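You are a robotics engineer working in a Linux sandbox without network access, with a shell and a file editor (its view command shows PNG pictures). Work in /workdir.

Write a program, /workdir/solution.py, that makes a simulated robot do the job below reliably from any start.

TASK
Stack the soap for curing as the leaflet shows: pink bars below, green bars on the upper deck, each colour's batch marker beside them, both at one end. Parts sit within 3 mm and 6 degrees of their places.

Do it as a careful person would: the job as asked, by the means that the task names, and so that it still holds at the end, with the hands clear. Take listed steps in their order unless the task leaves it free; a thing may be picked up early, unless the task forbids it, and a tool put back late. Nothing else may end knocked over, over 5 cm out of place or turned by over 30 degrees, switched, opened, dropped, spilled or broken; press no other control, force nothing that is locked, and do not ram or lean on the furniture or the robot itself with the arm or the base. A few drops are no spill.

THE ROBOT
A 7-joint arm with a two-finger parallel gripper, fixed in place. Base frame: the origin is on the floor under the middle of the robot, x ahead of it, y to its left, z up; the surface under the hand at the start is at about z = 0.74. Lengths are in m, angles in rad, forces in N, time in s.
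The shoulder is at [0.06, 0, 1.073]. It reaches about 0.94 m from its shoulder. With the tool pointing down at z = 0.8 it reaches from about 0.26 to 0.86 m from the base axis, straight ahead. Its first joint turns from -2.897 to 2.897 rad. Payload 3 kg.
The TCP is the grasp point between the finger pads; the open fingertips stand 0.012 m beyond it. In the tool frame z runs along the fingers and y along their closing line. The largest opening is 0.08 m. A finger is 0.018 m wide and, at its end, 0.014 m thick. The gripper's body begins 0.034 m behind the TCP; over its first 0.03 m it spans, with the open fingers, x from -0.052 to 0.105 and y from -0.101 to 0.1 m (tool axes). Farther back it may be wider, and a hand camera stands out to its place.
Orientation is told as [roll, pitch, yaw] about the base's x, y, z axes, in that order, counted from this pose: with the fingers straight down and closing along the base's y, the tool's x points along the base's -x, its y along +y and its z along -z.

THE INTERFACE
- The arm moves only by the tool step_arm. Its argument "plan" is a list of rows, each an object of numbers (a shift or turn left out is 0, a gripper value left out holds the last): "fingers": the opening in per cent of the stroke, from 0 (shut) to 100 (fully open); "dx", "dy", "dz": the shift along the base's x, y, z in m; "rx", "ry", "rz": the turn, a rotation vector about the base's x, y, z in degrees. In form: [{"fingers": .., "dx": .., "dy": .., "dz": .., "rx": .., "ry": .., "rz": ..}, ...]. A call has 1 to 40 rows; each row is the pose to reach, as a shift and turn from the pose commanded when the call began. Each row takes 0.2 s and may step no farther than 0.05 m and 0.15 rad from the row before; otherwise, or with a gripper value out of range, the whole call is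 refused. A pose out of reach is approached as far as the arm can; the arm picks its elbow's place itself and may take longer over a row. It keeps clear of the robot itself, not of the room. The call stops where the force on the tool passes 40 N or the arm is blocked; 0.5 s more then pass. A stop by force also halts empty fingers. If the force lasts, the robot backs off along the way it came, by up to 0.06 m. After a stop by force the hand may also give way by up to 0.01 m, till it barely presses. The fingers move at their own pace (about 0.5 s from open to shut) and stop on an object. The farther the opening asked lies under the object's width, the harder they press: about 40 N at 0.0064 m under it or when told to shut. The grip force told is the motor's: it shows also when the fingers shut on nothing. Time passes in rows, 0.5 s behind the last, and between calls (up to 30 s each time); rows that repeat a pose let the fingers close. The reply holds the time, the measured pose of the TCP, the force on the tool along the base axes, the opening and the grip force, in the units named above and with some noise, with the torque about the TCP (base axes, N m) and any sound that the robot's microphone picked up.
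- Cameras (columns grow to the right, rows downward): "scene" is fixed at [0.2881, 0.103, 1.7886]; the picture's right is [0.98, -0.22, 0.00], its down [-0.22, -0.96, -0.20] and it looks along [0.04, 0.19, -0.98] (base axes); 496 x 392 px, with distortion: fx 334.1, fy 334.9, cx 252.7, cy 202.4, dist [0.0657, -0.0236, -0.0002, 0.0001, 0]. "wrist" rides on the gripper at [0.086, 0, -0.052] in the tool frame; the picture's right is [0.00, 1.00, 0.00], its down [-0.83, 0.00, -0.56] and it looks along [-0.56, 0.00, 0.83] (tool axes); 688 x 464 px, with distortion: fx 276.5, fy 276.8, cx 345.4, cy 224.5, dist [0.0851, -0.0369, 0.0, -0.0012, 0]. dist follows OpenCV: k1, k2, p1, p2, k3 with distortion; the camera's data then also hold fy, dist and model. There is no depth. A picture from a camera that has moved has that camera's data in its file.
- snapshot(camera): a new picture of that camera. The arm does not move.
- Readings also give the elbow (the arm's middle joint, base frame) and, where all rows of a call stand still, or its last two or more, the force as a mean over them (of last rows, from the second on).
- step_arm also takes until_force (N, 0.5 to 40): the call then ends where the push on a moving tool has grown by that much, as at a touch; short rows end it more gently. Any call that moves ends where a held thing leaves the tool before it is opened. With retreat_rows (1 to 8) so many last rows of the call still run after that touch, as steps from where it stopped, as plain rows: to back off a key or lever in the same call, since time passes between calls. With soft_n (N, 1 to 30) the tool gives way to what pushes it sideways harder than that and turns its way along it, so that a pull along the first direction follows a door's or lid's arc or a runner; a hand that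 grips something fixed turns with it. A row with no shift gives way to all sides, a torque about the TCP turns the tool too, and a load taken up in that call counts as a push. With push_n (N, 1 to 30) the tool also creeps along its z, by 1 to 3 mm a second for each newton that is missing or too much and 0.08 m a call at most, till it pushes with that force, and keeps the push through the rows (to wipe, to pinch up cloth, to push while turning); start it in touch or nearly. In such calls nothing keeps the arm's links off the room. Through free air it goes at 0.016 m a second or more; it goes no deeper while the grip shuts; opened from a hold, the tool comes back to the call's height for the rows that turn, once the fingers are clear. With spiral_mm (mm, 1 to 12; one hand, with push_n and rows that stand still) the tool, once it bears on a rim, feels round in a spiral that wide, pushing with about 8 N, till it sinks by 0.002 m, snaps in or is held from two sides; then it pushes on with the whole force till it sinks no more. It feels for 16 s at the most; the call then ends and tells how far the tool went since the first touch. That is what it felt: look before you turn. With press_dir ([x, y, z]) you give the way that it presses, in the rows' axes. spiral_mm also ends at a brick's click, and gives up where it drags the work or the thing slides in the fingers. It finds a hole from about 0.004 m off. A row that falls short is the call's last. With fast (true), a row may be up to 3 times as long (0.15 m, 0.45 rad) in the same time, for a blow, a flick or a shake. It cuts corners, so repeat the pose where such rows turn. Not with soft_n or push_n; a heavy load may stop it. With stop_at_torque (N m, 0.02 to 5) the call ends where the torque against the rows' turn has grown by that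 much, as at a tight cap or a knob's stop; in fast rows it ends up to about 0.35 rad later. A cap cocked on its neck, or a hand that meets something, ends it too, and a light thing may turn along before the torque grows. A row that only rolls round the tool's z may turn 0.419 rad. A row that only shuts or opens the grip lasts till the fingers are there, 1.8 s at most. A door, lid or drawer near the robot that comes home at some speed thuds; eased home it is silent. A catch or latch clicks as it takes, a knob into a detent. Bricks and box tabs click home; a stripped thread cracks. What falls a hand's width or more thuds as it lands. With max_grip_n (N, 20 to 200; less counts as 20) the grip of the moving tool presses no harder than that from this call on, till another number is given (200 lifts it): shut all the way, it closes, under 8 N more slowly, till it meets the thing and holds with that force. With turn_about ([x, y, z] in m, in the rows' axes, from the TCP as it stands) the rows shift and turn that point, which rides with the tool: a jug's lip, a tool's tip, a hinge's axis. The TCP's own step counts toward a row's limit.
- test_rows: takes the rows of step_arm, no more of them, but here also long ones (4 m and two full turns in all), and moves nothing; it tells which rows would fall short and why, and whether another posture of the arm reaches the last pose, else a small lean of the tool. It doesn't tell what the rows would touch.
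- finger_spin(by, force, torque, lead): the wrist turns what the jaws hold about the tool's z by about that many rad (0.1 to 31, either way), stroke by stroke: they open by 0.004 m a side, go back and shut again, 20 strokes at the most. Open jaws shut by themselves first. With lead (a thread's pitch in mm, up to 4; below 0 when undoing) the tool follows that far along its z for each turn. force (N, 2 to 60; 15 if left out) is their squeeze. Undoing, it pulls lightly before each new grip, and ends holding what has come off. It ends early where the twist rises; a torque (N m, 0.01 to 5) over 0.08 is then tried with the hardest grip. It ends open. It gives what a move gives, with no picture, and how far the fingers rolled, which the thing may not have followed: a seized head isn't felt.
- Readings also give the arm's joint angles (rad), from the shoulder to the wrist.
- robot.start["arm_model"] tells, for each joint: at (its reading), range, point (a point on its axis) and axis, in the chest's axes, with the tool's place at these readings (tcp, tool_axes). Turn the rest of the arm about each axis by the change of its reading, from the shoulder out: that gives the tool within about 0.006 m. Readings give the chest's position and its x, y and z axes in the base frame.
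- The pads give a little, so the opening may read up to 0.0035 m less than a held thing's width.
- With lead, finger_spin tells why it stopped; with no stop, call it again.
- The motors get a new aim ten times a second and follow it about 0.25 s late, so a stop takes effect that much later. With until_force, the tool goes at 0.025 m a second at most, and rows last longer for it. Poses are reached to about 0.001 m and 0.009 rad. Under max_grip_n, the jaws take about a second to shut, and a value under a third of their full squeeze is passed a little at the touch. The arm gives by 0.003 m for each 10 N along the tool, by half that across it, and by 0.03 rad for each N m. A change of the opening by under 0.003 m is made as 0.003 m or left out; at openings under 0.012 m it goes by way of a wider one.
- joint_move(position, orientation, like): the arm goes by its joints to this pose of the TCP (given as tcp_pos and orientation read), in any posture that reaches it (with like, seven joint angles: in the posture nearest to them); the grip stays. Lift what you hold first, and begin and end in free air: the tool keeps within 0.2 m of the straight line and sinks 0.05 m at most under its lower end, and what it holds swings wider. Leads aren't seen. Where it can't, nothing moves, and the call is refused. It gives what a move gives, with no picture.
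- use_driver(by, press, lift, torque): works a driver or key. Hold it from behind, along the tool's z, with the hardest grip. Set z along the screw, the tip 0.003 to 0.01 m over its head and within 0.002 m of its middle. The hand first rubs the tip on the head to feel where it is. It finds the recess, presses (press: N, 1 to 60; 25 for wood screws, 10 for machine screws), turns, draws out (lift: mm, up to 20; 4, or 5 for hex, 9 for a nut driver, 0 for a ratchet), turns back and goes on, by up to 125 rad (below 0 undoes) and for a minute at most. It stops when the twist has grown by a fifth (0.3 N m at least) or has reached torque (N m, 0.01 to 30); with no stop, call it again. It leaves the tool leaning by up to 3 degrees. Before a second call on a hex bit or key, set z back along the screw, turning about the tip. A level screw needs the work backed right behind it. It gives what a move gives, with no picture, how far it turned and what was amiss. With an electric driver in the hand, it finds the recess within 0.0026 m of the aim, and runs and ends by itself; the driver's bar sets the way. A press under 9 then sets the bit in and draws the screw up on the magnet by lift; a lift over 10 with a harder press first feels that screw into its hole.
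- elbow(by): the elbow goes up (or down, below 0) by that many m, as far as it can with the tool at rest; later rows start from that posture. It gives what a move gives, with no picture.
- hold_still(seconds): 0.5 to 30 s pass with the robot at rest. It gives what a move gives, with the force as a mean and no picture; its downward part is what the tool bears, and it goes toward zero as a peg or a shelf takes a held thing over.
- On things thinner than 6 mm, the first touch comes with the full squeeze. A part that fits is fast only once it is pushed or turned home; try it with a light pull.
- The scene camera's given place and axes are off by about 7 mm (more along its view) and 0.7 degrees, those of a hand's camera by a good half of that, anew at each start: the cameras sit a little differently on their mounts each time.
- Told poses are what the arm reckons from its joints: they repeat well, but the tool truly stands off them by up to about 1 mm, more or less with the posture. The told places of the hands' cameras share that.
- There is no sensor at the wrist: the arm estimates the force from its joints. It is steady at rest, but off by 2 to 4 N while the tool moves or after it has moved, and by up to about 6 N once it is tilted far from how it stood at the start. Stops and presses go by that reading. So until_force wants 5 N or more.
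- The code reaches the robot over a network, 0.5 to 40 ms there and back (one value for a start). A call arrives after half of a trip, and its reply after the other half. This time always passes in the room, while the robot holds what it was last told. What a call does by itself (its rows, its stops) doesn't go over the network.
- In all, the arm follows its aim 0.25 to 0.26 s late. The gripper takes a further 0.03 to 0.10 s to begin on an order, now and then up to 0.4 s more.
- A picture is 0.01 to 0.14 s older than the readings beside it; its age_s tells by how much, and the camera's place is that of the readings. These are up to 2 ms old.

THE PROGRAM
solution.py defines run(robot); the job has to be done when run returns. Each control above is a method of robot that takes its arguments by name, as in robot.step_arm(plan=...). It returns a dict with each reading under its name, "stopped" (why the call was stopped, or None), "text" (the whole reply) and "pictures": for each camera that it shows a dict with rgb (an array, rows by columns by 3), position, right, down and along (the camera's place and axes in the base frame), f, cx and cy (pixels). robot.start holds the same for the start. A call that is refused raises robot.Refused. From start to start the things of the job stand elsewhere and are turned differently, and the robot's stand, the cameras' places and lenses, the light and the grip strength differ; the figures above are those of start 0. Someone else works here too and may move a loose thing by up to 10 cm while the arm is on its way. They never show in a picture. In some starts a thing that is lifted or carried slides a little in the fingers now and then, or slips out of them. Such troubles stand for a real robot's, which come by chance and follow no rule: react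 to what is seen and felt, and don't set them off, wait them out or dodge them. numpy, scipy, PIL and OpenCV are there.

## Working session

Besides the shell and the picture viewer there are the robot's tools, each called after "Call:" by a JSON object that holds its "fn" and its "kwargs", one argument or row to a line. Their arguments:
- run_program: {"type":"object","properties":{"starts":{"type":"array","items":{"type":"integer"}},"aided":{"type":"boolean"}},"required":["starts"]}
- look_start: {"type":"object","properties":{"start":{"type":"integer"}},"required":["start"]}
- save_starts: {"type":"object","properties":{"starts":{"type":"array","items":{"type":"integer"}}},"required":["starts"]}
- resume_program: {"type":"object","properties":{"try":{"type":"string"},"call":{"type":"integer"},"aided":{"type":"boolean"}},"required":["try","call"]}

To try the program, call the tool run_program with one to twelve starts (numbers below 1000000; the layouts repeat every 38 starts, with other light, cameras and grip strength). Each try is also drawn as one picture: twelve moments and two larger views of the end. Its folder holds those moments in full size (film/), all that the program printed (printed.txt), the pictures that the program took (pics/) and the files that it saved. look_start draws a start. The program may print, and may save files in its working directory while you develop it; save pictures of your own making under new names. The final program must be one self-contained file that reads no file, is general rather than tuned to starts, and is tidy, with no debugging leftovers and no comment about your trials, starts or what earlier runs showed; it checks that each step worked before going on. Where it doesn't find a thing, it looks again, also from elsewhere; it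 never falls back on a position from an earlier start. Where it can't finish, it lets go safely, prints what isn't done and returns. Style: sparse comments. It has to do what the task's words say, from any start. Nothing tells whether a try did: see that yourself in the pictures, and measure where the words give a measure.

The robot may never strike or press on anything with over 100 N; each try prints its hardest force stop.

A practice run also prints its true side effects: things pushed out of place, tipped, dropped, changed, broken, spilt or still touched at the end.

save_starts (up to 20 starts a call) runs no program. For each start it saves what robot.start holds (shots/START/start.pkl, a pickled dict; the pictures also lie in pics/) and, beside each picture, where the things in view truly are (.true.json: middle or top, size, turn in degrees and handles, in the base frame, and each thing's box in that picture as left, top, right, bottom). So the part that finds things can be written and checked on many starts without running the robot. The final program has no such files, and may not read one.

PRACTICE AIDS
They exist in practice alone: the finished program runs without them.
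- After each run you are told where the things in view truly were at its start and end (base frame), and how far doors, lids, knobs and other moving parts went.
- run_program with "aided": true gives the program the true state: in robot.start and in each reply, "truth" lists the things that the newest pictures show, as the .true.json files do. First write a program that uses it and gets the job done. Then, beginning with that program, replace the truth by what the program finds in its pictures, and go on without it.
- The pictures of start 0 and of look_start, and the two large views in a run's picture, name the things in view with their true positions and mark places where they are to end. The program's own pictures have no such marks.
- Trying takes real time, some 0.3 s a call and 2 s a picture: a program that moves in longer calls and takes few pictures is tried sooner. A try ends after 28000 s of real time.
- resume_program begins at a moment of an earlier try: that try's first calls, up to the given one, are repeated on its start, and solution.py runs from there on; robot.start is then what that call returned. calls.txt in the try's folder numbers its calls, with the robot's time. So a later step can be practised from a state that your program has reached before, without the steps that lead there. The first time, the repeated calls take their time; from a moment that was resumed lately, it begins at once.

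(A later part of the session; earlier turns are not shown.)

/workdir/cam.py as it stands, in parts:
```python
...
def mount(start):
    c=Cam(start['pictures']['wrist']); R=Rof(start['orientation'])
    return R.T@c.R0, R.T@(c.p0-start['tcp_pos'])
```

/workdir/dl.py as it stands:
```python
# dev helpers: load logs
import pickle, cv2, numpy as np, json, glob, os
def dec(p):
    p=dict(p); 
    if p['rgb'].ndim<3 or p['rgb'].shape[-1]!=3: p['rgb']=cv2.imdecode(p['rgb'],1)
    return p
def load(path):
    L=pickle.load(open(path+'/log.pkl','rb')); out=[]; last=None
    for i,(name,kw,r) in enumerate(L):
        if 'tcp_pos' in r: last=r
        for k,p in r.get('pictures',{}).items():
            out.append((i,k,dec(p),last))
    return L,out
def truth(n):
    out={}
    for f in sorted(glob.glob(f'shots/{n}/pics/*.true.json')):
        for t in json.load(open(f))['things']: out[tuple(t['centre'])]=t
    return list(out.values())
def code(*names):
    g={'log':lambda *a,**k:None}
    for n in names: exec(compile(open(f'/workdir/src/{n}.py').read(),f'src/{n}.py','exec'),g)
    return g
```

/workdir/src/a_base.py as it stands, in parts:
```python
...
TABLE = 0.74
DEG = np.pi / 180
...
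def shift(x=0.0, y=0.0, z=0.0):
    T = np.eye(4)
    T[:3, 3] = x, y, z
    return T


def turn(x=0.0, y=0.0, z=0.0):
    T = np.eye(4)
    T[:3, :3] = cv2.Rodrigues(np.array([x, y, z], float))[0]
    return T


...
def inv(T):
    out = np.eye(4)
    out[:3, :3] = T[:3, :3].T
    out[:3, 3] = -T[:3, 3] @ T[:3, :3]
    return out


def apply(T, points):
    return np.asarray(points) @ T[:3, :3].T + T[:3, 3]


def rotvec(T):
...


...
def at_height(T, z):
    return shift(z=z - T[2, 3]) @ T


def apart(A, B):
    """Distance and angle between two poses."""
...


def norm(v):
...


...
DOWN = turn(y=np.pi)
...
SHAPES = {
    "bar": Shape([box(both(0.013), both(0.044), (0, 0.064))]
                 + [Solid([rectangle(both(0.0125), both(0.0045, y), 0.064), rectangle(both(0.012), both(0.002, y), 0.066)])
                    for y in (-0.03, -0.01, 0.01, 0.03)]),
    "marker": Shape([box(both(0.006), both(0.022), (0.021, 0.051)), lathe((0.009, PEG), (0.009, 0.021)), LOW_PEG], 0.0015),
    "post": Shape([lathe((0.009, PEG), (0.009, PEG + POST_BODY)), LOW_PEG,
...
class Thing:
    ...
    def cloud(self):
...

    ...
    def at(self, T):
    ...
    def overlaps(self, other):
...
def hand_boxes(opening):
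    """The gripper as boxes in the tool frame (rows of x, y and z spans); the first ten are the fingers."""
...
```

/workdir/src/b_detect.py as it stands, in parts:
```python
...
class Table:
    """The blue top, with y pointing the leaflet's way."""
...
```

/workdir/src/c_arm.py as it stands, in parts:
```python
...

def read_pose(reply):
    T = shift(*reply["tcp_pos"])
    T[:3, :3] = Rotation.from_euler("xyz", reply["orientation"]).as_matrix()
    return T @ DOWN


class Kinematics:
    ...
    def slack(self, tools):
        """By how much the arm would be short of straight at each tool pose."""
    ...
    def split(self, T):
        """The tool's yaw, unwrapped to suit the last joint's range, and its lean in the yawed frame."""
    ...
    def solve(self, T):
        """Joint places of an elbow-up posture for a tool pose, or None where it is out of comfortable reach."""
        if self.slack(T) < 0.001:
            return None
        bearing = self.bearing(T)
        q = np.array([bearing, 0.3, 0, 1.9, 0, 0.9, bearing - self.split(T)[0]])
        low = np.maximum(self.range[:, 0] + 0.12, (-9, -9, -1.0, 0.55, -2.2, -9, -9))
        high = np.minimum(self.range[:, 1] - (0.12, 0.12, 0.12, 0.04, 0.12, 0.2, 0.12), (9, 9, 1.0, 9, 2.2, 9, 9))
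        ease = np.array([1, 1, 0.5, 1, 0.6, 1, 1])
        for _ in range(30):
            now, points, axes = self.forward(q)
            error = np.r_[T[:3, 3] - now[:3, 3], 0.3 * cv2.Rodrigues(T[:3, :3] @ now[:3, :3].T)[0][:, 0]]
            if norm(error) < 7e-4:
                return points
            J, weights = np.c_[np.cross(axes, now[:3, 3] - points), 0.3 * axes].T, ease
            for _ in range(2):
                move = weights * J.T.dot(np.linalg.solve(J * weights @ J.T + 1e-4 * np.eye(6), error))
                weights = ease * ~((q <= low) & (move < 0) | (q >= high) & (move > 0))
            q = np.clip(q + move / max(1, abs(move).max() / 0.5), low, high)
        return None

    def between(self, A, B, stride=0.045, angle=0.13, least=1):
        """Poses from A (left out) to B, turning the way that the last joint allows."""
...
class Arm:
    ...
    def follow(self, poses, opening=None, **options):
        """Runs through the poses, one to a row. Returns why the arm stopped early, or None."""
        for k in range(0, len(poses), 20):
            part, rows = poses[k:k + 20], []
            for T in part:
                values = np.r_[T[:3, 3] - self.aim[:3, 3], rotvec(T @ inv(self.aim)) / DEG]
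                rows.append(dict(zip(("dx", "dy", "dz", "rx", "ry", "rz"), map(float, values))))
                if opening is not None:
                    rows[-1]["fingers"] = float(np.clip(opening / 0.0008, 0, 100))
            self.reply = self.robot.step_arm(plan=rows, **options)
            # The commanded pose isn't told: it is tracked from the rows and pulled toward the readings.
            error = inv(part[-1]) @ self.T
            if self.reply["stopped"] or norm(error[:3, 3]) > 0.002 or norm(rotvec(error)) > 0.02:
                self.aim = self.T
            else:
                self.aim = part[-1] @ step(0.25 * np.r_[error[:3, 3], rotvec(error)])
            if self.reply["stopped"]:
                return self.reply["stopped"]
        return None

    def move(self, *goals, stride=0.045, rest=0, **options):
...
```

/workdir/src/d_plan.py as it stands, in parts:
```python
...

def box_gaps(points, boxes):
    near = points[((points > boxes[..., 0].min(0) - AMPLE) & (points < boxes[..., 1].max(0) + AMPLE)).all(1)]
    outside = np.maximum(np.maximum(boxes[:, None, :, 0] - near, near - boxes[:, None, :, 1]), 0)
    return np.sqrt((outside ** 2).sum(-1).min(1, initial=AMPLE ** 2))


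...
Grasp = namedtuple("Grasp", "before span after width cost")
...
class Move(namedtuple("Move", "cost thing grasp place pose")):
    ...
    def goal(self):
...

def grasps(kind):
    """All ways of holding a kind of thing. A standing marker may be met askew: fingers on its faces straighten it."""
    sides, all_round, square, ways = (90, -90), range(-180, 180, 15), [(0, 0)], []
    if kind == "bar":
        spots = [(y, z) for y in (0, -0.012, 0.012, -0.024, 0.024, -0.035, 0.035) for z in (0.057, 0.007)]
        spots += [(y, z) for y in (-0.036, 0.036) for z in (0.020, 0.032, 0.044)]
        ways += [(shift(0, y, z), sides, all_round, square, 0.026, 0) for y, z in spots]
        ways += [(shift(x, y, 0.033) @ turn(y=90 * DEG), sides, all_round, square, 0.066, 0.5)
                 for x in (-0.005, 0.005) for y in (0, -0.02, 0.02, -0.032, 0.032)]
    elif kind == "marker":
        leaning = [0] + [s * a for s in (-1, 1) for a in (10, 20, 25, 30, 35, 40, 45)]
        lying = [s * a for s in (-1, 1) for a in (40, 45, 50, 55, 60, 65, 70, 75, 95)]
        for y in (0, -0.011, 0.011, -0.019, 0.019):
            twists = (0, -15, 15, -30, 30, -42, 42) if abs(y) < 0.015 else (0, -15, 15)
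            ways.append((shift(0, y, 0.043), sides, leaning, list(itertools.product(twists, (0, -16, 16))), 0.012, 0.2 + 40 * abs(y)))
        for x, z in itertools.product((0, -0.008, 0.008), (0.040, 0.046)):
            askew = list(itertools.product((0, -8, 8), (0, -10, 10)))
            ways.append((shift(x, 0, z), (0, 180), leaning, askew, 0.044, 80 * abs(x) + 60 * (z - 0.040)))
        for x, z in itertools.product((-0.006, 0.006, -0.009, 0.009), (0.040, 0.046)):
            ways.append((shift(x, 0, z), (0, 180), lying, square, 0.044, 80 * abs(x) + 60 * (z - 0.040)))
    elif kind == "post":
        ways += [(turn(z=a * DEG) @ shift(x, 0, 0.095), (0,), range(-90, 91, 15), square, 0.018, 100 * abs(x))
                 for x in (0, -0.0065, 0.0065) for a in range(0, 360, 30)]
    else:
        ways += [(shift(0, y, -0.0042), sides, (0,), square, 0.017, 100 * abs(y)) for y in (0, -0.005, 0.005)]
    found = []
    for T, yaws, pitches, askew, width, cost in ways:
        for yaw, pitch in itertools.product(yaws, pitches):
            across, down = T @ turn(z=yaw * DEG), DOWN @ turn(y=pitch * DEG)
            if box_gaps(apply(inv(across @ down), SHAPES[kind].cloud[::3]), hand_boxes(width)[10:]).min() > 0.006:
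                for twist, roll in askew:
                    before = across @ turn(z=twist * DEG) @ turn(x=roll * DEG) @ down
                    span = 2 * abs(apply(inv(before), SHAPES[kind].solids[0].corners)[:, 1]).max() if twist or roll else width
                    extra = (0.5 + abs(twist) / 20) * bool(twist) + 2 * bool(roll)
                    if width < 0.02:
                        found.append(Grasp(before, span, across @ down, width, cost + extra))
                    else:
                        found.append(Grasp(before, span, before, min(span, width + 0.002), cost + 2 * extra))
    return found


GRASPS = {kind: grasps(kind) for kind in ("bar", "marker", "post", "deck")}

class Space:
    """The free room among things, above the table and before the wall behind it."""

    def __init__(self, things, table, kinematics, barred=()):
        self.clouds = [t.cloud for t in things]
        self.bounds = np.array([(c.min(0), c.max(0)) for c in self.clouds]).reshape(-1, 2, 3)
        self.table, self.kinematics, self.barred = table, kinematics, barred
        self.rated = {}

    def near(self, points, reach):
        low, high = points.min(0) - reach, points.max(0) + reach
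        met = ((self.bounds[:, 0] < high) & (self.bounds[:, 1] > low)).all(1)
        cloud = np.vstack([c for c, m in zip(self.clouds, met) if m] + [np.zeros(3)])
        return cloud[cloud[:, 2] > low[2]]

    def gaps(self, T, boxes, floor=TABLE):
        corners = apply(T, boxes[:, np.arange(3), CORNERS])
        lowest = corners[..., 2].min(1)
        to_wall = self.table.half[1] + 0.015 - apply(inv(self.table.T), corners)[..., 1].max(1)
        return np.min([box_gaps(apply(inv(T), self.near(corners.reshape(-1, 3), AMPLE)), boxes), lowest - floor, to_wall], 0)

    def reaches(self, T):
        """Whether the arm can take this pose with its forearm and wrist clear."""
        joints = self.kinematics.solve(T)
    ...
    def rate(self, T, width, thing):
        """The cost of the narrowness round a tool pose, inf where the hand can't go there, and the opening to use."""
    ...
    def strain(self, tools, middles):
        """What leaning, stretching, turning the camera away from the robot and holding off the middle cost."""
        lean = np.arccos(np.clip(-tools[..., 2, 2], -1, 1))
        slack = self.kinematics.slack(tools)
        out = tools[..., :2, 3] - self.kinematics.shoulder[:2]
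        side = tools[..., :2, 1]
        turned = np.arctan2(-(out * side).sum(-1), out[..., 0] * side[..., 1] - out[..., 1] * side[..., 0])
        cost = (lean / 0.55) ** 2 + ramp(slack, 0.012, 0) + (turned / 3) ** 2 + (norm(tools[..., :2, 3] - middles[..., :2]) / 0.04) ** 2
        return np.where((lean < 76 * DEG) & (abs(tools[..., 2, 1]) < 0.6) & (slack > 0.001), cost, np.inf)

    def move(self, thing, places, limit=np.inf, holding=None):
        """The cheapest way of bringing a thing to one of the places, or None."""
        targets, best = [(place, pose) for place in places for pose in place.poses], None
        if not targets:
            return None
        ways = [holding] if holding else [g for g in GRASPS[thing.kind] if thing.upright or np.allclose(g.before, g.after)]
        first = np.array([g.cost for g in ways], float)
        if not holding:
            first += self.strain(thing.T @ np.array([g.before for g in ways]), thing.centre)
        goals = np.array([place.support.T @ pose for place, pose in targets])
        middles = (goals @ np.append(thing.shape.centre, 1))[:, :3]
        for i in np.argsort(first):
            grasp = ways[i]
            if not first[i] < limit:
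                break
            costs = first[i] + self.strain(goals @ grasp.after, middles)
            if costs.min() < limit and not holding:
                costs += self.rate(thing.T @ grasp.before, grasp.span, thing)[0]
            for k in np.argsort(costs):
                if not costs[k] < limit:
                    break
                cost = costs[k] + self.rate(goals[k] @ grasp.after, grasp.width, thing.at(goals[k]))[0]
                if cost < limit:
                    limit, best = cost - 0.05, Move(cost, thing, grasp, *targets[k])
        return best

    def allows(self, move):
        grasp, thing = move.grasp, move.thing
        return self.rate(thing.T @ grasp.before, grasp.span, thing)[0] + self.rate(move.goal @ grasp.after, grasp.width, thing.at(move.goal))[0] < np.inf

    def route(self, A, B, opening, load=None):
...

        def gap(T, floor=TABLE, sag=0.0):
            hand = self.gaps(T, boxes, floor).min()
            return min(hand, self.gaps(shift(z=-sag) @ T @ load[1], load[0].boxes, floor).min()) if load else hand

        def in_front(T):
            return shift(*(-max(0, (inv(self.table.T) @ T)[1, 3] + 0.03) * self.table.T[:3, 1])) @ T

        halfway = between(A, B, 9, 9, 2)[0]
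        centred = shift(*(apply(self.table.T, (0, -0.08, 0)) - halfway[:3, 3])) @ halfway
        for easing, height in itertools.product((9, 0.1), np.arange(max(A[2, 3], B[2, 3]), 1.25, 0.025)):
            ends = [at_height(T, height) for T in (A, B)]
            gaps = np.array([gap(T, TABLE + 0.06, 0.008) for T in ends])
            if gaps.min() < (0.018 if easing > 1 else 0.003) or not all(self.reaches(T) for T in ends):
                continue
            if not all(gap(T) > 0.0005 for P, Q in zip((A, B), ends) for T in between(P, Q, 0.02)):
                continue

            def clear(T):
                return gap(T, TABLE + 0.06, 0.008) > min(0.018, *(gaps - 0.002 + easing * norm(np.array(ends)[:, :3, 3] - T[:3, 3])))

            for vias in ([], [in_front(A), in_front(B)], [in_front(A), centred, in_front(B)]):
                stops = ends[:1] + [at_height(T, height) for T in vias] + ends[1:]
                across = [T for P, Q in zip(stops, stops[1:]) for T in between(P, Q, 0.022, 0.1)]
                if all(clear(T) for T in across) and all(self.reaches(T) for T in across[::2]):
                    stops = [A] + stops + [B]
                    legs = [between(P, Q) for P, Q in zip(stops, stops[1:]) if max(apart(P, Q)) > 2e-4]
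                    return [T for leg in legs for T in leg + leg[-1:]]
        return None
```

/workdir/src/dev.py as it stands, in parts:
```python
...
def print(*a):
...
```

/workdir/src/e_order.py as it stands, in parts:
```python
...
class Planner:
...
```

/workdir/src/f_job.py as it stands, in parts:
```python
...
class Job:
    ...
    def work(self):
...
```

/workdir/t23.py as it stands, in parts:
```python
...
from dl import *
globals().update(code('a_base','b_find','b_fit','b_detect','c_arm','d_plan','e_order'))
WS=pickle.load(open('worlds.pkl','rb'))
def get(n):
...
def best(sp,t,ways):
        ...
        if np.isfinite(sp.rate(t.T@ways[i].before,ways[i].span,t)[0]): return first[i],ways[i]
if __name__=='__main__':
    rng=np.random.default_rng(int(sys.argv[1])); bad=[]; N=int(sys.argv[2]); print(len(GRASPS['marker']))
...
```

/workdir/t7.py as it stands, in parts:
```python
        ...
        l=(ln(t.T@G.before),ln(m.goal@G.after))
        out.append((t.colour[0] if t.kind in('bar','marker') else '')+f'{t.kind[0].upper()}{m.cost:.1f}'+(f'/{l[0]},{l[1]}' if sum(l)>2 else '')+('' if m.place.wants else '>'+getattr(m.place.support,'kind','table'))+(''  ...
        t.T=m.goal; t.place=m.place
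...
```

```bash
cd /workdir; cat > t24.py <<'E'
from t23 import *
def fam(pitches,twists,rolls,ys=(0,-0.011,0.011,-0.019,0.019),width=0.012):
    out=[]
    for y in ys:
        T=shift(0,y,0.043) if width<0.02 else shift(y,0,0.043)
        for yaw,p in itertools.product((90,-90) if width<0.02 else (0,180),pitches):
            across,down=T@turn(z=yaw*DEG),DOWN@turn(y=p*DEG)
            if box_gaps(apply(inv(across@down),SHAPES['marker'].cloud[::3]),hand_boxes(width)[10:]).min()>0.006:
                for tw,ro in itertools.product(twists,rolls):
                    if abs(y)>0.015 and abs(tw)>15: continue
                    before=across@turn(z=tw*DEG)@turn(x=ro*DEG)@down
                    span=2*abs(apply(inv(before),SHAPES['marker'].solids[0].corners)[:,1]).max()
                    out.append(Grasp(before,span,across@down,width,(p,tw,ro,y)))
    return out
pm=lambda *a:sorted({s*x for x in a for s in(-1,1)})
F={'steep':fam(pm(50,55,60,65,70),pm(0,15,30,42),pm(0,16)),
   'roll':fam(pm(0,10,20,25,30,35,40,45),pm(0,15,30,42),pm(30)),
   'steeproll':fam(pm(50,55,60,65,70),pm(0,15,30,42),pm(30)),
   'twist55':fam(pm(10,20,25,30,35,40,45,50,55,60,65,70),pm(55),pm(0,16)),
   'wsteep':fam(pm(50,55,60,65,70),pm(0,8),pm(0,10),(0,-0.008,0.008),0.044)}
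cases=[l.split() for f in('/tmp/a.txt','/tmp/b.txt') for l in open(f) if len(l.split())==6]+[(16,-0.273,0.189,150,0,0)]
for c in cases:
    W,table,kin,A=get(int(c[0])); fixed=[t for t in W if t.kind not in('bar','marker','post')]
    t=Thing('marker','pink',table.T@shift(float(c[1]),float(c[2]))@turn(z=float(c[3])*DEG)); sp=Space(fixed,table,kin); o=[]
    for name,f in F.items():
        b=best(sp,t,[g._replace(cost=abs(g.cost[1])/20+40*abs(g.cost[3])+abs(g.cost[2])/8,width=g.cost) for g in f])
        if b: o.append((name,b[1].width))
    print(*c,o)
E
python t24.py
```

```text
6 0.258 0.184 97 0.887 0.068 [('roll', (-25, -42, -30, 0))]
6 -0.27 0.138 61 0.878 0.038 []
15 0.297 0.2 37 0.857 0.034 [('roll', (-35, 42, -30, -0.011))]
11 0.26 0.193 168 0.884 0.033 []
14 0.274 0.193 140 0.859 0.081 [('roll', (10, -15, -30, 0))]
16 0.268 0.158 112 0.881 0.059 [('wsteep', (65, 8, 10, -0.008))]
12 0.286 0.173 167 0.84 0.057 [('steep', (60, 42, 0, 0.011)), ('twist55', (-35, 55, 0, 0.011))]
16 -0.289 0.192 17 0.889 0.075 []
10 -0.326 0.194 90 0.885 0.079 [('roll', (-25, 30, 30, -0.011))]
10 -0.296 0.177 16 0.861 0.05 []
6 -0.274 0.135 16 0.876 0.042 []
5 -0.361 0.171 17 0.885 0.099 [('steep', (60, -42, -16, -0.011)), ('roll', (20, 42, 30, -0.011))]
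12 0.256 0.186 25 0.844 0.027 []
11 0.26 0.179 138 0.871 0.034 []
16 0.276 0.146 154 0.873 0.068 [('twist55', (40, 55, 0, 0.011))]
10 -0.3 0.196 155 0.88 0.054 [('roll', (-25, -42, 30, 0.011))]
19 -0.282 0.202 97 0.879 0.046 []
5 -0.318 0.178 126 0.869 0.056 [('roll', (-25, 0, 30, 0.019))]
19 -0.279 0.188 14 0.865 0.043 []
13 0.265 0.175 173 0.818 0.042 []
3 0.273 0.148 145 0.87 0.05 []
16 -0.273 0.189 150 0 0 [('steep', (55, -15, -16, 0.019)), ('roll', (-20, -42, 30, 0.011))]
```

```bash
cd /workdir; cat > t25.py <<'E'
from t23 import *
W,table,kin,A=get(4)
for z in (0.76,0.80,0.84,0.88,0.92,0.96,1.0,1.05,1.1):
    print(z,[min([round(x,3) for x in np.arange(0.2,0.5,0.005) if kin.solve(shift(x,0,z)@turn(y=p*DEG)@DOWN) is not None]+[9]).__float__() for p in (0,15,-15,30)])
print(kin.points,kin.length,kin.wrist_back,kin.wrist_aside)
E
python t25.py; cat src/t_reach.py
```

```text
0.76 [0.23, 0.2, 0.405, 0.215]
0.8 [0.245, 0.315, 0.38, 0.255]
0.84 [0.375, 0.32, 0.305, 0.26]
0.88 [0.355, 0.315, 0.3, 0.26]
0.92 [0.345, 0.29, 0.395, 0.235]
0.96 [0.325, 0.26, 0.385, 0.21]
1.0 [0.29, 0.225, 0.36, 0.2]
1.05 [0.245, 0.2, 0.32, 0.2]
1.1 [0.2, 0.2, 0.27, 0.2]
[[ 5.9800e-02  1.0000e-04  1.0730e+00]
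 [ 5.9800e-02  1.0000e-04  1.0730e+00]
 [-5.0400e-02 -1.0500e-02  1.3690e+00]
 [ 1.8700e-02 -4.8600e-02  1.3933e+00]
 [ 3.4040e-01 -1.5980e-01  1.1974e+00]
 [ 3.4040e-01 -1.5980e-01  1.1974e+00]
 [ 4.2510e-01 -1.8340e-01  1.0903e+00]] 0.7193029665983071 0.20720000000000005 0.08785698606257776

def run(robot):
    arm = Arm(robot); kin = arm.kinematics
    b = np.arctan2(0.372, 0.82)
    def pose(r, z, th, phi): return shift(0.06 + r * np.cos(b), r * np.sin(b), z) @ turn(z=b + phi * DEG) @ turn(y=-th * DEG * np.sign(np.cos(phi * DEG))) @ DOWN
    arm.move(at_height(arm.T, 1.1))
    for th, phi in (35, 0), (35, 25), (40, 180), (40, 200), (0, 0):
        arm.move(pose(0.65, 1.02, th, phi), rest=1)
        r0 = max(r for r in np.arange(0.7, 1, 0.001) if kin.solve(pose(r, 0.96, th, phi)) is not None or r < 0.701)
        print(th, phi, 'mine', round(r0, 3), end=': ')
        if r0 < 0.75: r0 = 0.9
        for d in -0.02, 0, 0.004, 0.008, 0.012:
            T = pose(r0 + d, 0.96, th, phi); arm.move(T, rest=1); e = apart(T, arm.T)
            print('%.0f: e %.1f/%.3f q4 %.2f q3 %.2f q7 %.2f|' % (1000 * d, 1000 * e[0], e[1], *np.array(arm.reply['joint angles'])[[3, 2, 6]]), end=' ')
        print(); arm.move(pose(0.65, 1.02, th, phi))
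```

```bash
cd /workdir; cat > src/t_near.py <<'E'

def run(robot):
    arm = Arm(robot); kin = arm.kinematics
    arm.move(at_height(arm.T, 1.1))
    for yaw, pitch in ((0, 0), (90, 0), (0, -20), (180, 0)):
        P = lambda r, z: shift(r, -0.04, z) @ turn(z=yaw * DEG) @ turn(y=pitch * DEG) @ DOWN
        arm.move(P(0.42, 1.0), P(0.42, 0.86), rest=1)
        print('yaw', yaw, 'pitch', pitch)
        for r, z in ((0.37, 0.86), (0.34, 0.86), (0.31, 0.86), (0.31, 0.80), (0.28, 0.80), (0.28, 0.86), (0.28, 0.95), (0.42, 0.95)):
            if z < 0.85 and (yaw == 90 or pitch): continue
            T = P(r, z); t = arm.reply['clock']; s = arm.move(T, rest=1); e = apart(T, arm.T)
            print(' ', r, z, 'e %.1f/%.3f' % (1000 * e[0], e[1]), np.round(arm.reply['joint angles'], 2).tolist(), '%.1fs' % (arm.reply['clock'] - t), kin.solve(T) is not None, (s or '')[:50])
        arm.move(P(0.42, 1.0))
E
cd src; cat a_base.py c_arm.py t_near.py > ../solution.py
```

```text
(no output)
```

Call:
{"fn": "run_program", "kwargs": {
  "starts": [42]
}}

```text
start 42: the program crashed; ended at 37 s after 29 calls; force stops 0; side effects: none; picture: runs/012_start42/film.png
truly, at the start (base frame, m): rack base middle [0.564, -0.034, 0.754], turned -92.0 degrees; upper deck middle [0.354, -0.053, 0.749], turned -94.0 degrees; rack post middle [0.599, 0.182, 0.804], turned 0.0 degrees; rack post middle [0.599, 0.23, 0.804], turned 0.0 degrees; rack post middle [0.599, -0.272, 0.804], turned 0.0 degrees; rack post middle [0.599, -0.32, 0.804], turned 0.0 degrees; pink soap bar middle [0.377, 0.162, 0.773], turned 5.0 degrees; pink soap bar middle [0.356, 0.31, 0.773], turned -1.0 degrees; pink soap bar middle [0.348, -0.317, 0.773], turned -8.0 degrees; pink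 soap bar middle [0.503, 0.233, 0.773], turned -2.0 degrees; pink soap bar middle [0.487, -0.249, 0.773], turned -18.0 degrees; pink soap bar middle [0.485, -0.4, 0.773], turned -1.0 degrees; pink batch marker middle [0.764, 0.284, 0.765], turned 90.0 degrees; green soap bar middle [0.396, 0.227, 0.773], turned 15.0 degrees; green soap bar middle [0.359, -0.267, 0.773], turned -4.0 degrees; green soap bar middle [0.339, -0.398, 0.773], turned 39.0 degrees
truly, at the end (base frame, m): rack base middle [0.564, -0.034, 0.754], turned -92.0 degrees; upper deck middle [0.354, -0.053, 0.749], turned -94.0 degrees; rack post middle [0.599, 0.182, 0.804], turned 0.0 degrees; rack post middle [0.599, 0.23, 0.804], turned 0.0 degrees; rack post middle [0.599, -0.272, 0.804], turned 0.0 degrees; rack post middle [0.599, -0.32, 0.804], turned 0.0 degrees; pink soap bar middle [0.377, 0.162, 0.773], turned 5.0 degrees; pink soap bar middle [0.356, 0.31, 0.773], turned -1.0 degrees; pink soap bar middle [0.348, -0.317, 0.773], turned -8.0 degrees; pink soap bar middle [0.503, 0.233, 0.773], turned -2.0 degrees; pink soap bar middle [0.487, -0.249, 0.773], turned -18.0 degrees; pink soap bar middle [0.485, -0.4, 0.773], turned -1.0 degrees; pink batch marker middle [0.764, 0.284, 0.765], turned 90.0 degrees; green soap bar middle [0.396, 0.227, 0.773], turned 15.0 degrees; green soap bar middle [0.359, -0.267, 0.773], turned -4.0 degrees; green soap bar middle [0.339, -0.398, 0.773], turned 39.0 degrees
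.03, -0.96, 0.56, 0.48] 0.8s False 
  0.31 0.8 e 64.3/0.000 [0.66, -0.49, -1.12, 3.03, -0.96, 0.55, 0.48] 0.7s False 
  0.28 0.8 e 81.3/0.000 [0.66, -0.49, -1.12, 3.03, -0.96, 0.55, 0.48] 0.7s False 
  0.28 0.86 e 56.2/0.000 [0.66, -0.49, -1.12, 3.03, -0.96, 0.55, 0.48] 0.7s False 
  0.28 0.95 e 107.1/0.000 [0.66, -0.49, -1.12, 3.03, -0.96, 0.55, 0.48] 0.7s False 
  0.42 0.95 e 1.1/0.000 [0.82, -0.62, -1.01, 2.76, -0.7, 0.88, 0.4] 1.3s True 
yaw 90 pitch 0
  0.37 0.86 e 0.8/0.003 [0.95, -0.54, -1.35, 2.92, -1.03, 0.63, -1.0] 1.7s False 
  0.34 0.86 e 0.8/0.003 [0.7, -0.5, -1.14, 3.02, -0.97, 0.56, -1.08] 1.3s False 
  0.31 0.86 e 28.7/0.002 [0.69, -0.5, -1.14, 3.02, -0.97, 0.56, -1.08] 0.7s False 
  0.28 0.86 e 58.7/0.002 [0.69, -0.5, -1.14, 3.02, -0.97, 0.56, -1.08] 0.8s False 
  0.28 0.95 e 102.5/0.002 [0.66, -0.54, -1.12, 3.03, -0.97, 0.6, -1.08] 0.7s False 
  0.42 0.95 e 0.4/0.002 [0.83, -0.63, -1.02, 2.76, -0.71, 0.88, -1.16] 1.3s True 
yaw 0 pitch -20
  0.37 0.86 e 31.4/0.030 [0.0, -0.05, -0.39, 3.03, -0.75, -0.2, 0.36] 2.9s False stopped in row 3: the arm was blocked (arm near th
  0.34 0.86 e 57.5/0.025 [-0.04, -0.06, -0.33, 3.05, -0.66, -0.21, 0.29] 0.9s True 
  0.31 0.86 e 87.6/0.025 [-0.04, -0.06, -0.33, 3.05, -0.66, -0.21, 0.29] 0.7s False 
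  0.28 0.86 e 117.6/0.025 [-0.04, -0.06, -0.33, 3.05, -0.66, -0.21, 0.29] 0.7s False 
  0.28 0.95 e 122.2/0.024 [0.05, -0.17, -0.58, 3.03, -1.26, -0.11, 0.74] 1.5s False 
  0.42 0.95 e 86.2/0.024 [0.05, -0.17, -0.58, 3.03, -1.26, -0.11, 0.74] 0.7s True 
Traceback (most recent call last):
  File "solution.py", line 545, in run
    arm.move(P(0.42, 1.0), P(0.42, 0.86), rest=1)
    ~~~~~~~~^^^^^^^^^^^^^^^^^^^^^^^^^^^^^^^^^^^^^
  File "solution.py", line 533, in move
    return self.follow(poses[1:] + poses[-1:] * rest, **options)
           ~~~~~~~~~~~^^^^^^^^^^^^^^^^^^^^^^^^^^^^^^^^^^^^^^^^^^
  File "solution.py", line 518, in follow
    self.reply = self.robot.step_arm(plan=rows, **options)
                 ~~~~~~~~~~~~~~~~~~~^^^^^^^^^^^^^^^^^^^^^^
Refused: row 1 steps farther than a row can; nothing moved
```

```bash
cd /workdir; head -12 runs/012_start42/printed.txt; tail -22 runs/012_start42/calls.txt | cut -c1-260; ls runs/012_start42
```

```text
yaw 0 pitch 0
  0.37 0.86 e 0.3/0.000 [0.15, -0.22, -0.34, 3.0, -0.21, 0.36, 0.01] 1.1s True 
  0.34 0.86 e 0.4/0.000 [0.63, -0.45, -1.05, 3.03, -0.88, 0.52, 0.43] 1.5s False 
  0.31 0.86 e 26.2/0.000 [0.66, -0.5, -1.12, 3.03, -0.96, 0.56, 0.48] 0.8s False 
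  0.31 0.8 e 64.3/0.000 [0.66, -0.49, -1.12, 3.03, -0.96, 0.55, 0.48] 0.7s False 
  0.28 0.8 e 81.3/0.000 [0.66, -0.49, -1.12, 3.03, -0.96, 0.55, 0.48] 0.7s False 
  0.28 0.86 e 56.2/0.000 [0.66, -0.49, -1.12, 3.03, -0.96, 0.55, 0.48] 0.7s False 
  0.28 0.95 e 107.1/0.000 [0.66, -0.49, -1.12, 3.03, -0.96, 0.55, 0.48] 0.7s False 
  0.42 0.95 e 1.1/0.000 [0.82, -0.62, -1.01, 2.76, -0.7, 0.88, 0.4] 1.3s True 
yaw 90 pitch 0
  0.37 0.86 e 0.8/0.003 [0.95, -0.54, -1.35, 2.92, -1.03, 0.63, -1.0] 1.7s False 
  0.34 0.86 e 0.8/0.003 [0.7, -0.5, -1.14, 3.02, -0.97, 0.56, -1.08] 1.3s False 
7 8.2 s step_arm
8 8.9 s step_arm
9 9.6 s step_arm
10 10.9 s step_arm
11 11.8 s step_arm
12 15.9 s step_arm
13 17.6 s step_arm
14 18.9 s step_arm
15 19.6 s step_arm
16 20.4 s step_arm
17 21.1 s step_arm
18 22.4 s step_arm
19 23.3 s step_arm
20 27.8 s step_arm
21 30.7 s step_arm
22 31.6 s step_arm
23 32.3 s step_arm
24 33.0 s step_arm
25 34.5 s step_arm
26 35.2 s step_arm
27 35.9 s step_arm
28 36.6 s step_arm
calls.txt
film
film.png
pics
printed.txt
solution.py
```

```bash
cd /workdir; python - <<'E'
p='src/c_arm.py'; s=open(p).read()
s=s.replace("        if self.slack(T) < 0.001:\n","        if not 0.001 < self.slack(T) < FOLDED:\n")
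s=s.replace("self.range[:, 1] - (0.12, 0.12, 0.12, 0.04, 0.12, 0.2, 0.12)","self.range[:, 1] - (0.12, 0.12, 0.12, -0.2, 0.12, 0.2, 0.12)")
s=s.replace('''def read_pose(reply):''','''FOLDED = 0.517


def read_pose(reply):''')
s=s.replace('''            if self.reply["stopped"]:
                return self.reply["stopped"]
''','''            if self.reply["stopped"] or norm(error[:3, 3]) > 0.004 or norm(rotvec(error)) > 0.04:
                return self.reply["stopped"] or "out of reach"
''')
open(p,'w').write(s)
p='src/d_plan.py'; s=open(p).read()
s=s.replace('''        halfway = between(A, B, 9, 9, 2)[0]
''','''        def raised(T, height):
            return next(filter(self.reaches, (at_height(T, z) for z in np.arange(height, T[2, 3], -0.025))), T)

        halfway = between(A, B, 9, 9, 2)[0]
''')
s=s.replace('''            ends = [at_height(T, height) for T in (A, B)]
''','''            ends = [raised(T, height) for T in (A, B)]
''')
s=s.replace('''            if gaps.min() < (0.018 if easing > 1 else 0.003) or not all(self.reaches(T) for T in ends):
''','''            if gaps.min() < (0.018 if easing > 1 else 0.003):
''')
s=s.replace("stops = ends[:1] + [at_height(T, height) for T in vias] + ends[1:]","stops = ends[:1] + [raised(T, height) for T in vias] + ends[1:]")
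s=s.replace('''        leaning = [0] + [s * a for s in (-1, 1) for a in (10, 20, 25, 30, 35, 40, 45)]
        lying = [s * a for s in (-1, 1) for a in (40, 45, 50, 55, 60, 65, 70, 75, 95)]
''','''        leaning, lying = either(0, 10, *range(20, 71, 5)), either(*range(40, 76, 5), 95)
''')
s=s.replace('''            twists = (0, -15, 15, -30, 30, -42, 42) if abs(y) < 0.015 else (0, -15, 15)
            ways.append((shift(0, y, 0.043), sides, leaning, list(itertools.product(twists, (0, -16, 16))), 0.012, 0.2 + 40 * abs(y)))
''','''            askew = list(itertools.product(either(0, 15, 30, 42) if abs(y) < 0.015 else either(0, 15), either(0, 16, 28)))
            ways.append((shift(0, y, 0.043), sides, leaning, askew, 0.012, 0.2 + 40 * abs(y)))
''')
s=s.replace("askew = list(itertools.product((0, -8, 8), (0, -10, 10)))","askew = list(itertools.product(either(0, 8, 20, 32), either(0, 10)))")
s=s.replace("for x, z in itertools.product((-0.006, 0.006, -0.009, 0.009), (0.040, 0.046)):","for x, z in itertools.product(either(0.006, 0.009), (0.040, 0.046)):")
s=s.replace("extra = (0.5 + abs(twist) / 20) * bool(twist) + 2 * bool(roll)","extra = (0.5 + abs(twist) / 20) * bool(twist) + (roll / 11) ** 2")
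s=s.replace('''def grasps(kind):''','''def either(*values):
    return sorted({s * v for v in values for s in (-1, 1)}, key=abs)


def grasps(kind):''')
s=s.replace('''        ways += [(shift(0, y, -0.0042), sides, (0,), square, 0.017, 100 * abs(y)) for y in (0, -0.005, 0.005)]
''','''        ways += [(shift(0, y, -0.0042), sides, (0,), square, 0.017, 100 * abs(y)) for y in either(0, 0.005)]
        ways += [(shift(0, 0, -0.0026), sides, either(10, 20, 30), square, 0.017, 1)]
''')
open(p,'w').write(s)
E
grep -n "width < 0.02" -B6 -A4 src/d_plan.py; python t25.py | head -9; (python t23.py 1 150 > /tmp/a2.txt) & python t23.py 2 150 > /tmp/b2.txt; wait; cat /tmp/a2.txt /tmp/b2.txt
```

```text
69-            across, down = T @ turn(z=yaw * DEG), DOWN @ turn(y=pitch * DEG)
70-            if box_gaps(apply(inv(across @ down), SHAPES[kind].cloud[::3]), hand_boxes(width)[10:]).min() > 0.006:
71-                for twist, roll in askew:
72-                    before = across @ turn(z=twist * DEG) @ turn(x=roll * DEG) @ down
73-                    span = 2 * abs(apply(inv(before), SHAPES[kind].solids[0].corners)[:, 1]).max() if twist or roll else width
74-                    extra = (0.5 + abs(twist) / 20) * bool(twist) + (roll / 11) ** 2
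75:                    if width < 0.02:
76-                        found.append(Grasp(before, span, across @ down, width, cost + extra))
77-                    else:
78-                        found.append(Grasp(before, span, before, min(span, width + 0.002), cost + 2 * extra))
79-    return found
0.76 [0.325, 0.275, 0.405, 0.215]
0.8 [0.34, 0.29, 0.38, 0.23]
0.84 [0.35, 0.295, 0.395, 0.235]
0.88 [0.35, 0.295, 0.4, 0.235]
0.92 [0.345, 0.285, 0.4, 0.225]
0.96 [0.33, 0.265, 0.395, 0.205]
1.0 [0.3, 0.23, 0.375, 0.2]
1.05 [0.235, 0.2, 0.33, 0.2]
1.1 [0.2, 0.2, 0.25, 0.2]
12078
3 of 150
6 -0.27 0.138 61 0.878 0.038
15 0.297 0.2 37 0.857 0.034
11 0.26 0.193 168 0.884 0.033
12078
6 of 150
16 -0.289 0.192 17 0.889 0.075
6 -0.274 0.135 16 0.876 0.042
12 0.256 0.186 25 0.844 0.027
11 0.26 0.179 138 0.871 0.034
19 -0.282 0.202 97 0.879 0.046
19 -0.279 0.188 14 0.865 0.043
```

```bash
cd /workdir; sed -i 's/ways += \[(shift(0, 0, -0.0026), sides, either(10, 20, 30)/ways += [(shift(0, 0, -0.002), sides, either(10, 20)/' src/d_plan.py; cat > sim.py <<'E'
# dry run: real planner, routes and arm code on a perfect arm, no pictures
import sys,time
from dl import *
G=code('a_base','b_find','b_fit','b_detect','c_arm','d_plan','e_order','f_job'); globals().update(G)
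WS=pickle.load(open('worlds.pkl','rb'))
def get(n):
    st,W,tb,A=WS[n]; table=Table.__new__(Table); table.T=tb.copy()
    return [Thing(k,c,T.copy()) for k,c,T in W],table,st,A
class Fake:
    class Refused(Exception): pass
    def __init__(s,st,A): s.start=st; s.T=A; s.width=0.08; s.rows=0
    def reply(s): return dict(tcp_pos=s.T[:3,3].tolist(),orientation=Rotation.from_matrix((s.T@inv(DOWN))[:3,:3]).as_euler('xyz').tolist(),width=s.width,stopped=None,force=[0,0,0])
    def step_arm(s,plan,**k):
        P=T0=s.T
        for r in plan:
            T=shift(*(T0[:3,3]+[r['dx'],r['dy'],r['dz']]))@turn(*(np.array([r['rx'],r['ry'],r['rz']])*DEG))@shift(*-T0[:3,3])@T0
            d,a=apart(P,T); assert d<=0.05 and a<=0.15,(d,a); P=T; s.rows+=1
            if 'fingers' in r: s.width=r['fingers']*0.0008 or s.job.expect
        s.T=P; return s.reply()
class Dry(Job):
    def __init__(s,W,table,st,A):
        s.robot=Fake(st,A); s.robot.job=s; s.arm=Arm(s.robot); s.arm.reply=s.robot.reply(); s.arm.aim=A; s.kinematics=s.arm.kinematics
        s.mount=shift(0.086,0,-0.052); s.mount[:3,:3]=np.array([[0,1,0],[-.829,0,-.559],[-.559,0,.829]]).T
        s.things=W; s.planner=Planner(W,table,s.kinematics); s.held=s.grasp=s.origin=s.in_hand=None
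        s.moves,s.alarms,s.redone=0,Counter(),Counter(); s.out=[]; s.t=time.time()
    def look(s):
        if s.held: s.held.T=s.arm.T@s.in_hand
    watch_load=look
    def first_survey(s): pass
    def take_stock(s,views): return True
    def check(s,*a): pass
    def locate(s,*a): pass
    def inspect(s,thing):
        if not thing.done: thing.place=None
    def lower(s,move,offset):
        s.arm.move(move.goal@inv(s.in_hand)); return 0
    def pick(s,m):
        s.expect=m.grasp.width; t=m.thing; ln=lambda T:round(np.degrees(np.arccos(min(1,-T[2,2])))); l=(ln(t.T@m.grasp.before),ln(m.goal@m.grasp.after)); dt=time.time()-s.t; s.t=time.time()
        s.out.append((t.colour[0] if t.kind in('bar','marker') else '')+t.kind[0].upper()+(f'{m.cost:.0f}' if m.cost>3.5 else '')+(f'/{l[0]},{l[1]}' if sum(l)>22 else '')+('' if m.place.wants else '>'+getattr(m.place.support,'kind','table'))+(f'({dt:.0f}s)' if dt>8 else ''))
        Job.pick(s,m)
def dry(W,table,st,A,quiet=False):
    j=Dry(W,table,st,A); G['print']=lambda *a:j.out.append('!'+a[0][:22]); t0=time.time()
    try: j.work(); ok=True
    except (Failure,Setback) as e: j.out.append('FAIL '+str(e)); ok=False
    out=[o for o in j.out if o not in('pB','gB','P','D','pM','gM')]
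    return ok,f'{j.moves} moves {time.time()-t0:.0f}s {j.robot.rows} rows '+' '.join(out),j
if __name__=='__main__':
    for n in map(int,sys.argv[1:]): print(n,dry(*get(n))[1],flush=True)
E
python sim.py 0 1 2 3 4 5 6 7 8 9 > /tmp/a.txt 2>&1 & python sim.py 10 11 12 13 14 15 16 17 18 19 > /tmp/b.txt 2>&1; wait; cat /tmp/a.txt /tmp/b.txt
```

```text
Still running in the background as job /tmp/bash_jobs.1000/976cb4d36461 (pid 4166).
```

```bash
cat /tmp/a.txt /tmp/b.txt; ps aux | grep sim.py | head
```

```text
0 23 moves 349s 1007 rows pB(13s) pB(14s) pB(15s) pB(14s) pB(11s) pB(12s) gB>table(103s) P>deck(78s) gB>table(62s) pM10/25,70>holder(20s) pM/22,22
1 19 moves 14s 874 rows pB4 gM4/19,10
2 19 moves 12s 864 rows 
3 21 moves 71s 908 rows P>deck(28s) pM5/25,25 gB/15,15>table gM/30,30
4 19 moves 13s 838 rows pB4 gB4/15,15
5 19 moves 14s 873 rows pM4/19,10 pB/15,15 pB4 gB4/15,15
6 21 moves 80s 919 rows P>deck(34s) pM14/30,10>deck(10s)
7 19 moves 13s 797 rows pM/20,20 gB4/15,15
8 19 moves 15s 815 rows pB4 gB4/15,15
10 19 moves 13s 822 rows pM10/34,20 gM/25,25 gB4/15,15
11 20 moves 15s 908 rows pM/14,14 gB>table gM/19,10
12 22 moves 15s 944 rows pM4 pB4 gB>table gB>table gB/30,30>table
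13 19 moves 18s 850 rows pB4 gM4/25,20 gB4/15,15
14 20 moves 14s 855 rows pB4 gB4/15,15 gB/30,30>table
15 21 moves 15s 923 rows gB/15,15>table gB4/15,15 gB/30,30>table
16 21 moves 63s 955 rows P>deck(26s) pM13/57,55>deck gM/20,20 gB4/15,15 gB5/15,15
17 20 moves 11s 932 rows pB4 gB>table gB4/15,15
18 20 moves 15s 871 rows gB4/15,15>table
19 19 moves 14s 779 rows pB4 gM4 gB4/15,15
agent     4193  0.0  0.0   4320  2636 ?        S    20:59   0:00 grep sim.py
```

```bash
cd /workdir; kill 4170; sleep 1; cat > /tmp/p.py <<'E'
import sys; sys.path.insert(0,'/workdir')
from sim import *
import cProfile,pstats,signal
j=Dry(*get(int(sys.argv[1]))); G['print']=lambda *a:j.out.append('!'+a[0][:22])
def h(*a): raise KeyboardInterrupt
signal.signal(signal.SIGALRM,h); signal.alarm(70); pr=cProfile.Profile()
try: pr.runcall(j.work)
except BaseException as e: print(repr(e))
print(j.out); pstats.Stats(pr).sort_stats('cumtime').print_stats(18)
E
python /tmp/p.py 9 | cut -c1-150 | grep -v "^$"
```

```text
['pM', 'pB', 'pB', 'pB', 'pB', 'pB', 'pB4', 'P>deck(9s)', 'P/15,15>deck', 'gM7/30,30>holder', 'gB>table', 'P', 'P', 'P', 'P', 'D', 'gM', 'gB', 'gB', '
         10230085 function calls (10229677 primitive calls) in 33.199 seconds
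   Ordered by: cumulative time
   List reduced from 258 to 18 due to restriction <18>
   ncalls  tottime  percall  cumtime  percall filename:lineno(function)
        1    0.001    0.001   33.203   33.203 src/f_job.py:284(work)
       23    0.001    0.000   30.464    1.325 src/e_order.py:114(next_move)
      148    0.395    0.003   29.453    0.199 src/d_plan.py:146(move)
     9384    0.093    0.000   28.325    0.003 src/d_plan.py:127(rate)
     9176    0.158    0.000   22.378    0.002 src/d_plan.py:114(room)
    33602    0.785    0.000   21.063    0.001 src/d_plan.py:100(gaps)
        9    0.001    0.000   18.780    2.087 src/e_order.py:94(look_ahead)
      133    0.008    0.000   16.786    0.126 src/e_order.py:29(direct)
       15    0.003    0.000   14.750    0.983 src/e_order.py:59(park)
       13    0.001    0.000   14.629    1.125 src/e_order.py:107(start)
    38945    7.506    0.000   14.314    0.000 src/d_plan.py:9(box_gaps)
        2    0.000    0.000    9.109    4.554 src/e_order.py:75(make_way)
   725609    8.412    0.000    8.412    0.000 {method 'reduce' of 'numpy.ufunc' objects}
     3460    0.041    0.000    6.719    0.002 src/d_plan.py:106(reaches)
     3460    0.663    0.000    5.615    0.002 src/c_arm.py:55(solve)
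       78    0.001    0.000    5.109    0.066 src/e_order.py:100(easy)
    21372    0.042    0.000    4.713    0.000 src/d_plan.py:123(<genexpr>)
    82143    0.050    0.000    4.379    0.000 {method 'sum' of 'numpy.ndarray' objects}
```

```bash
cd /workdir; python - <<'E'
p='src/d_plan.py'; s=open(p).read()
a=s.index('class Space:'); b=s.index('    def near(self')
s=s[:a]+'''class Space:
    """The free room among things, above the table and before the wall behind it."""

    def __init__(self, things, table, kinematics, barred=()):
        self.things, self.clouds = things, [t.cloud for t in things]
        self.bounds = np.array([(c.min(0), c.max(0)) for c in self.clouds]).reshape(-1, 2, 3)
        self.table, self.kinematics, self.barred = table, kinematics, barred
        self.rated = {}
        self.relief, cloud = np.full((200, 200), TABLE + 0.007), np.vstack(self.clouds)
        np.maximum.at(self.relief, self.cells(cloud), cloud[:, 2])

    def cells(self, points):
        index = ((points - self.table.T[:3, 3]) / 0.008 + 100).astype(int).clip(0, 199)
        return index[..., 0], index[..., 1]

'''+s[b:]
s=s.replace('''        return np.where((lean < 76 * DEG) & (abs(tools[..., 2, 1]) < 0.6) & (slack > 0.001), cost, np.inf)
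''','''        fine = (lean < 76 * DEG) & (abs(tools[..., 2, 1]) < 0.6) & (slack > 0.001) & (slack < FOLDED)
        core = (tools[fine, :3] @ HAND_CORE.T).transpose(0, 2, 1)
        fine[fine] = (core[..., 2] > self.relief[self.cells(core)]).all(1)
        return np.where(fine, cost, np.inf)
''')
s=s.replace('''        """What leaning, stretching, turning the camera away from the robot and holding off the middle cost."""''','''        """What leaning, stretching, turning the camera away and holding off the middle cost; inf where plainly blocked."""''')
s=s.replace('''

def box_gaps(''','''HAND_CORE = np.array([(*p, 1) for spans in hand_boxes(0)[10:] + (0.007, -0.007)
                      for p in itertools.product(*(np.linspace(a, b, 2 + int((b - a) / 0.03)) for a, b in spans[:2]), spans[2, 1:])])


def box_gaps(''',1)
s=s.replace('''        targets, best = [(place, pose) for place in places for pose in place.poses], None
''','''        targets = [(place, pose) for place in places for pose in place.poses if self.fits(thing, place, pose)]
''')
s=s.replace('''        ways = [holding] if holding else [g for g in GRASPS[thing.kind] if thing.upright or np.allclose(g.before, g.after)]
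''','''        ways, best = [holding] if holding else [g for g in GRASPS[thing.kind] if thing.upright or g.before is g.after], None
''')
s=s.replace('''    def move(self, thing, places, limit''','''    def fits(self, thing, place, pose):
        there = thing.at(place.support.T @ pose)
        return not any(there.overlaps(t) for t in self.things if not t.done and t is not place.support)

    def move(self, thing, places, limit''')
s=s.replace('''                    if width < 0.02:
''','''                    if width < 0.02 and extra:
''')
s=s.replace("found.append(Grasp(before, span, before, min(span, width + 0.002), cost + 2 * extra))","found.append(Grasp(before, span, before, min(span, width + 0.002), cost + 2 * extra))")
s=s.replace('''        return self.rate(thing.T @ grasp.before, grasp.span, thing)[0] + self.rate(move.goal @ grasp.after, grasp.width, thing.at(move.goal))[0] < np.inf
''','''        return (self.fits(thing, move.place, move.pose) and self.rate(thing.T @ grasp.before, grasp.span, thing)[0] < np.inf
                and self.rate(move.goal @ grasp.after, grasp.width, thing.at(move.goal))[0] < np.inf)
''')
open(p,'w').write(s)
E
sed -n 1,14p src/d_plan.py; python /tmp/p.py 0 | cut -c1-250 | grep -v "^$"
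```

```text
# ---------------------------------------------------------------- clearance, grasps and routes

AMPLE, TIGHT = 0.025, 0.004
CORNERS = np.array(list(itertools.product((0, 1), repeat=3)))
HAND_CORE = np.array([(*p, 1) for spans in hand_boxes(0)[10:] + (0.007, -0.007)
                      for p in itertools.product(*(np.linspace(a, b, 2 + int((b - a) / 0.03)) for a, b in spans[:2]), spans[2, 1:])])


def box_gaps(points, boxes):
    near = points[((points > boxes[..., 0].min(0) - AMPLE) & (points < boxes[..., 1].max(0) + AMPLE)).all(1)]
    outside = np.maximum(np.maximum(boxes[:, None, :, 0] - near, near - boxes[:, None, :, 1]), 0)
    return np.sqrt((outside ** 2).sum(-1).min(1, initial=AMPLE ** 2))
['pB', 'pB', 'pB', 'pB', 'pB', 'pB', 'gB>table', 'P>deck', 'gB>table', 'pM10/25,70>holder', 'pM/22,22', 'P', 'P', 'P', 'P', 'D', 'gM', 'gB', 'gB', 'gB', 'gB', 'gB', 'gB']
         13730694 function calls (13725258 primitive calls) in 29.861 seconds
   Ordered by: cumulative time
   List reduced from 268 to 18 due to restriction <18>
   ncalls  tottime  percall  cumtime  percall filename:lineno(function)
        1    0.001    0.001   29.864   29.864 src/f_job.py:284(work)
       23    0.001    0.000   26.809    1.166 src/e_order.py:114(next_move)
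      161    0.464    0.003   24.675    0.153 src/d_plan.py:161(move)
      132    0.009    0.000   19.974    0.151 src/e_order.py:29(direct)
     4185    0.053    0.000   19.926    0.005 src/d_plan.py:135(rate)
     3907    0.102    0.000   12.841    0.003 src/d_plan.py:122(room)
    36119    0.414    0.000   11.873    0.000 src/d_plan.py:108(gaps)
        3    0.001    0.000    9.604    3.201 src/e_order.py:75(make_way)
       22    0.001    0.000    9.318    0.424 src/e_order.py:69(start)
       22    0.003    0.000    8.895    0.404 src/e_order.py:59(park)
    28680    0.054    0.000    8.131    0.000 src/d_plan.py:131(<genexpr>)
     4113    0.050    0.000    7.946    0.002 src/d_plan.py:114(reaches)
       18    0.000    0.000    7.908    0.439 src/e_order.py:138(<lambda>)
    43289    3.901    0.000    7.325    0.000 src/d_plan.py:11(box_gaps)
     4113    0.793    0.000    6.666    0.002 src/c_arm.py:55(solve)
   976058    5.851    0.000    5.851    0.000 {method 'reduce' of 'numpy.ufunc' objects}
    12351    1.364    0.000    3.085    0.000 src/d_plan.py:144(strain)
    64312    1.889    0.000    3.063    0.000 src/d_plan.py:102(near)
```

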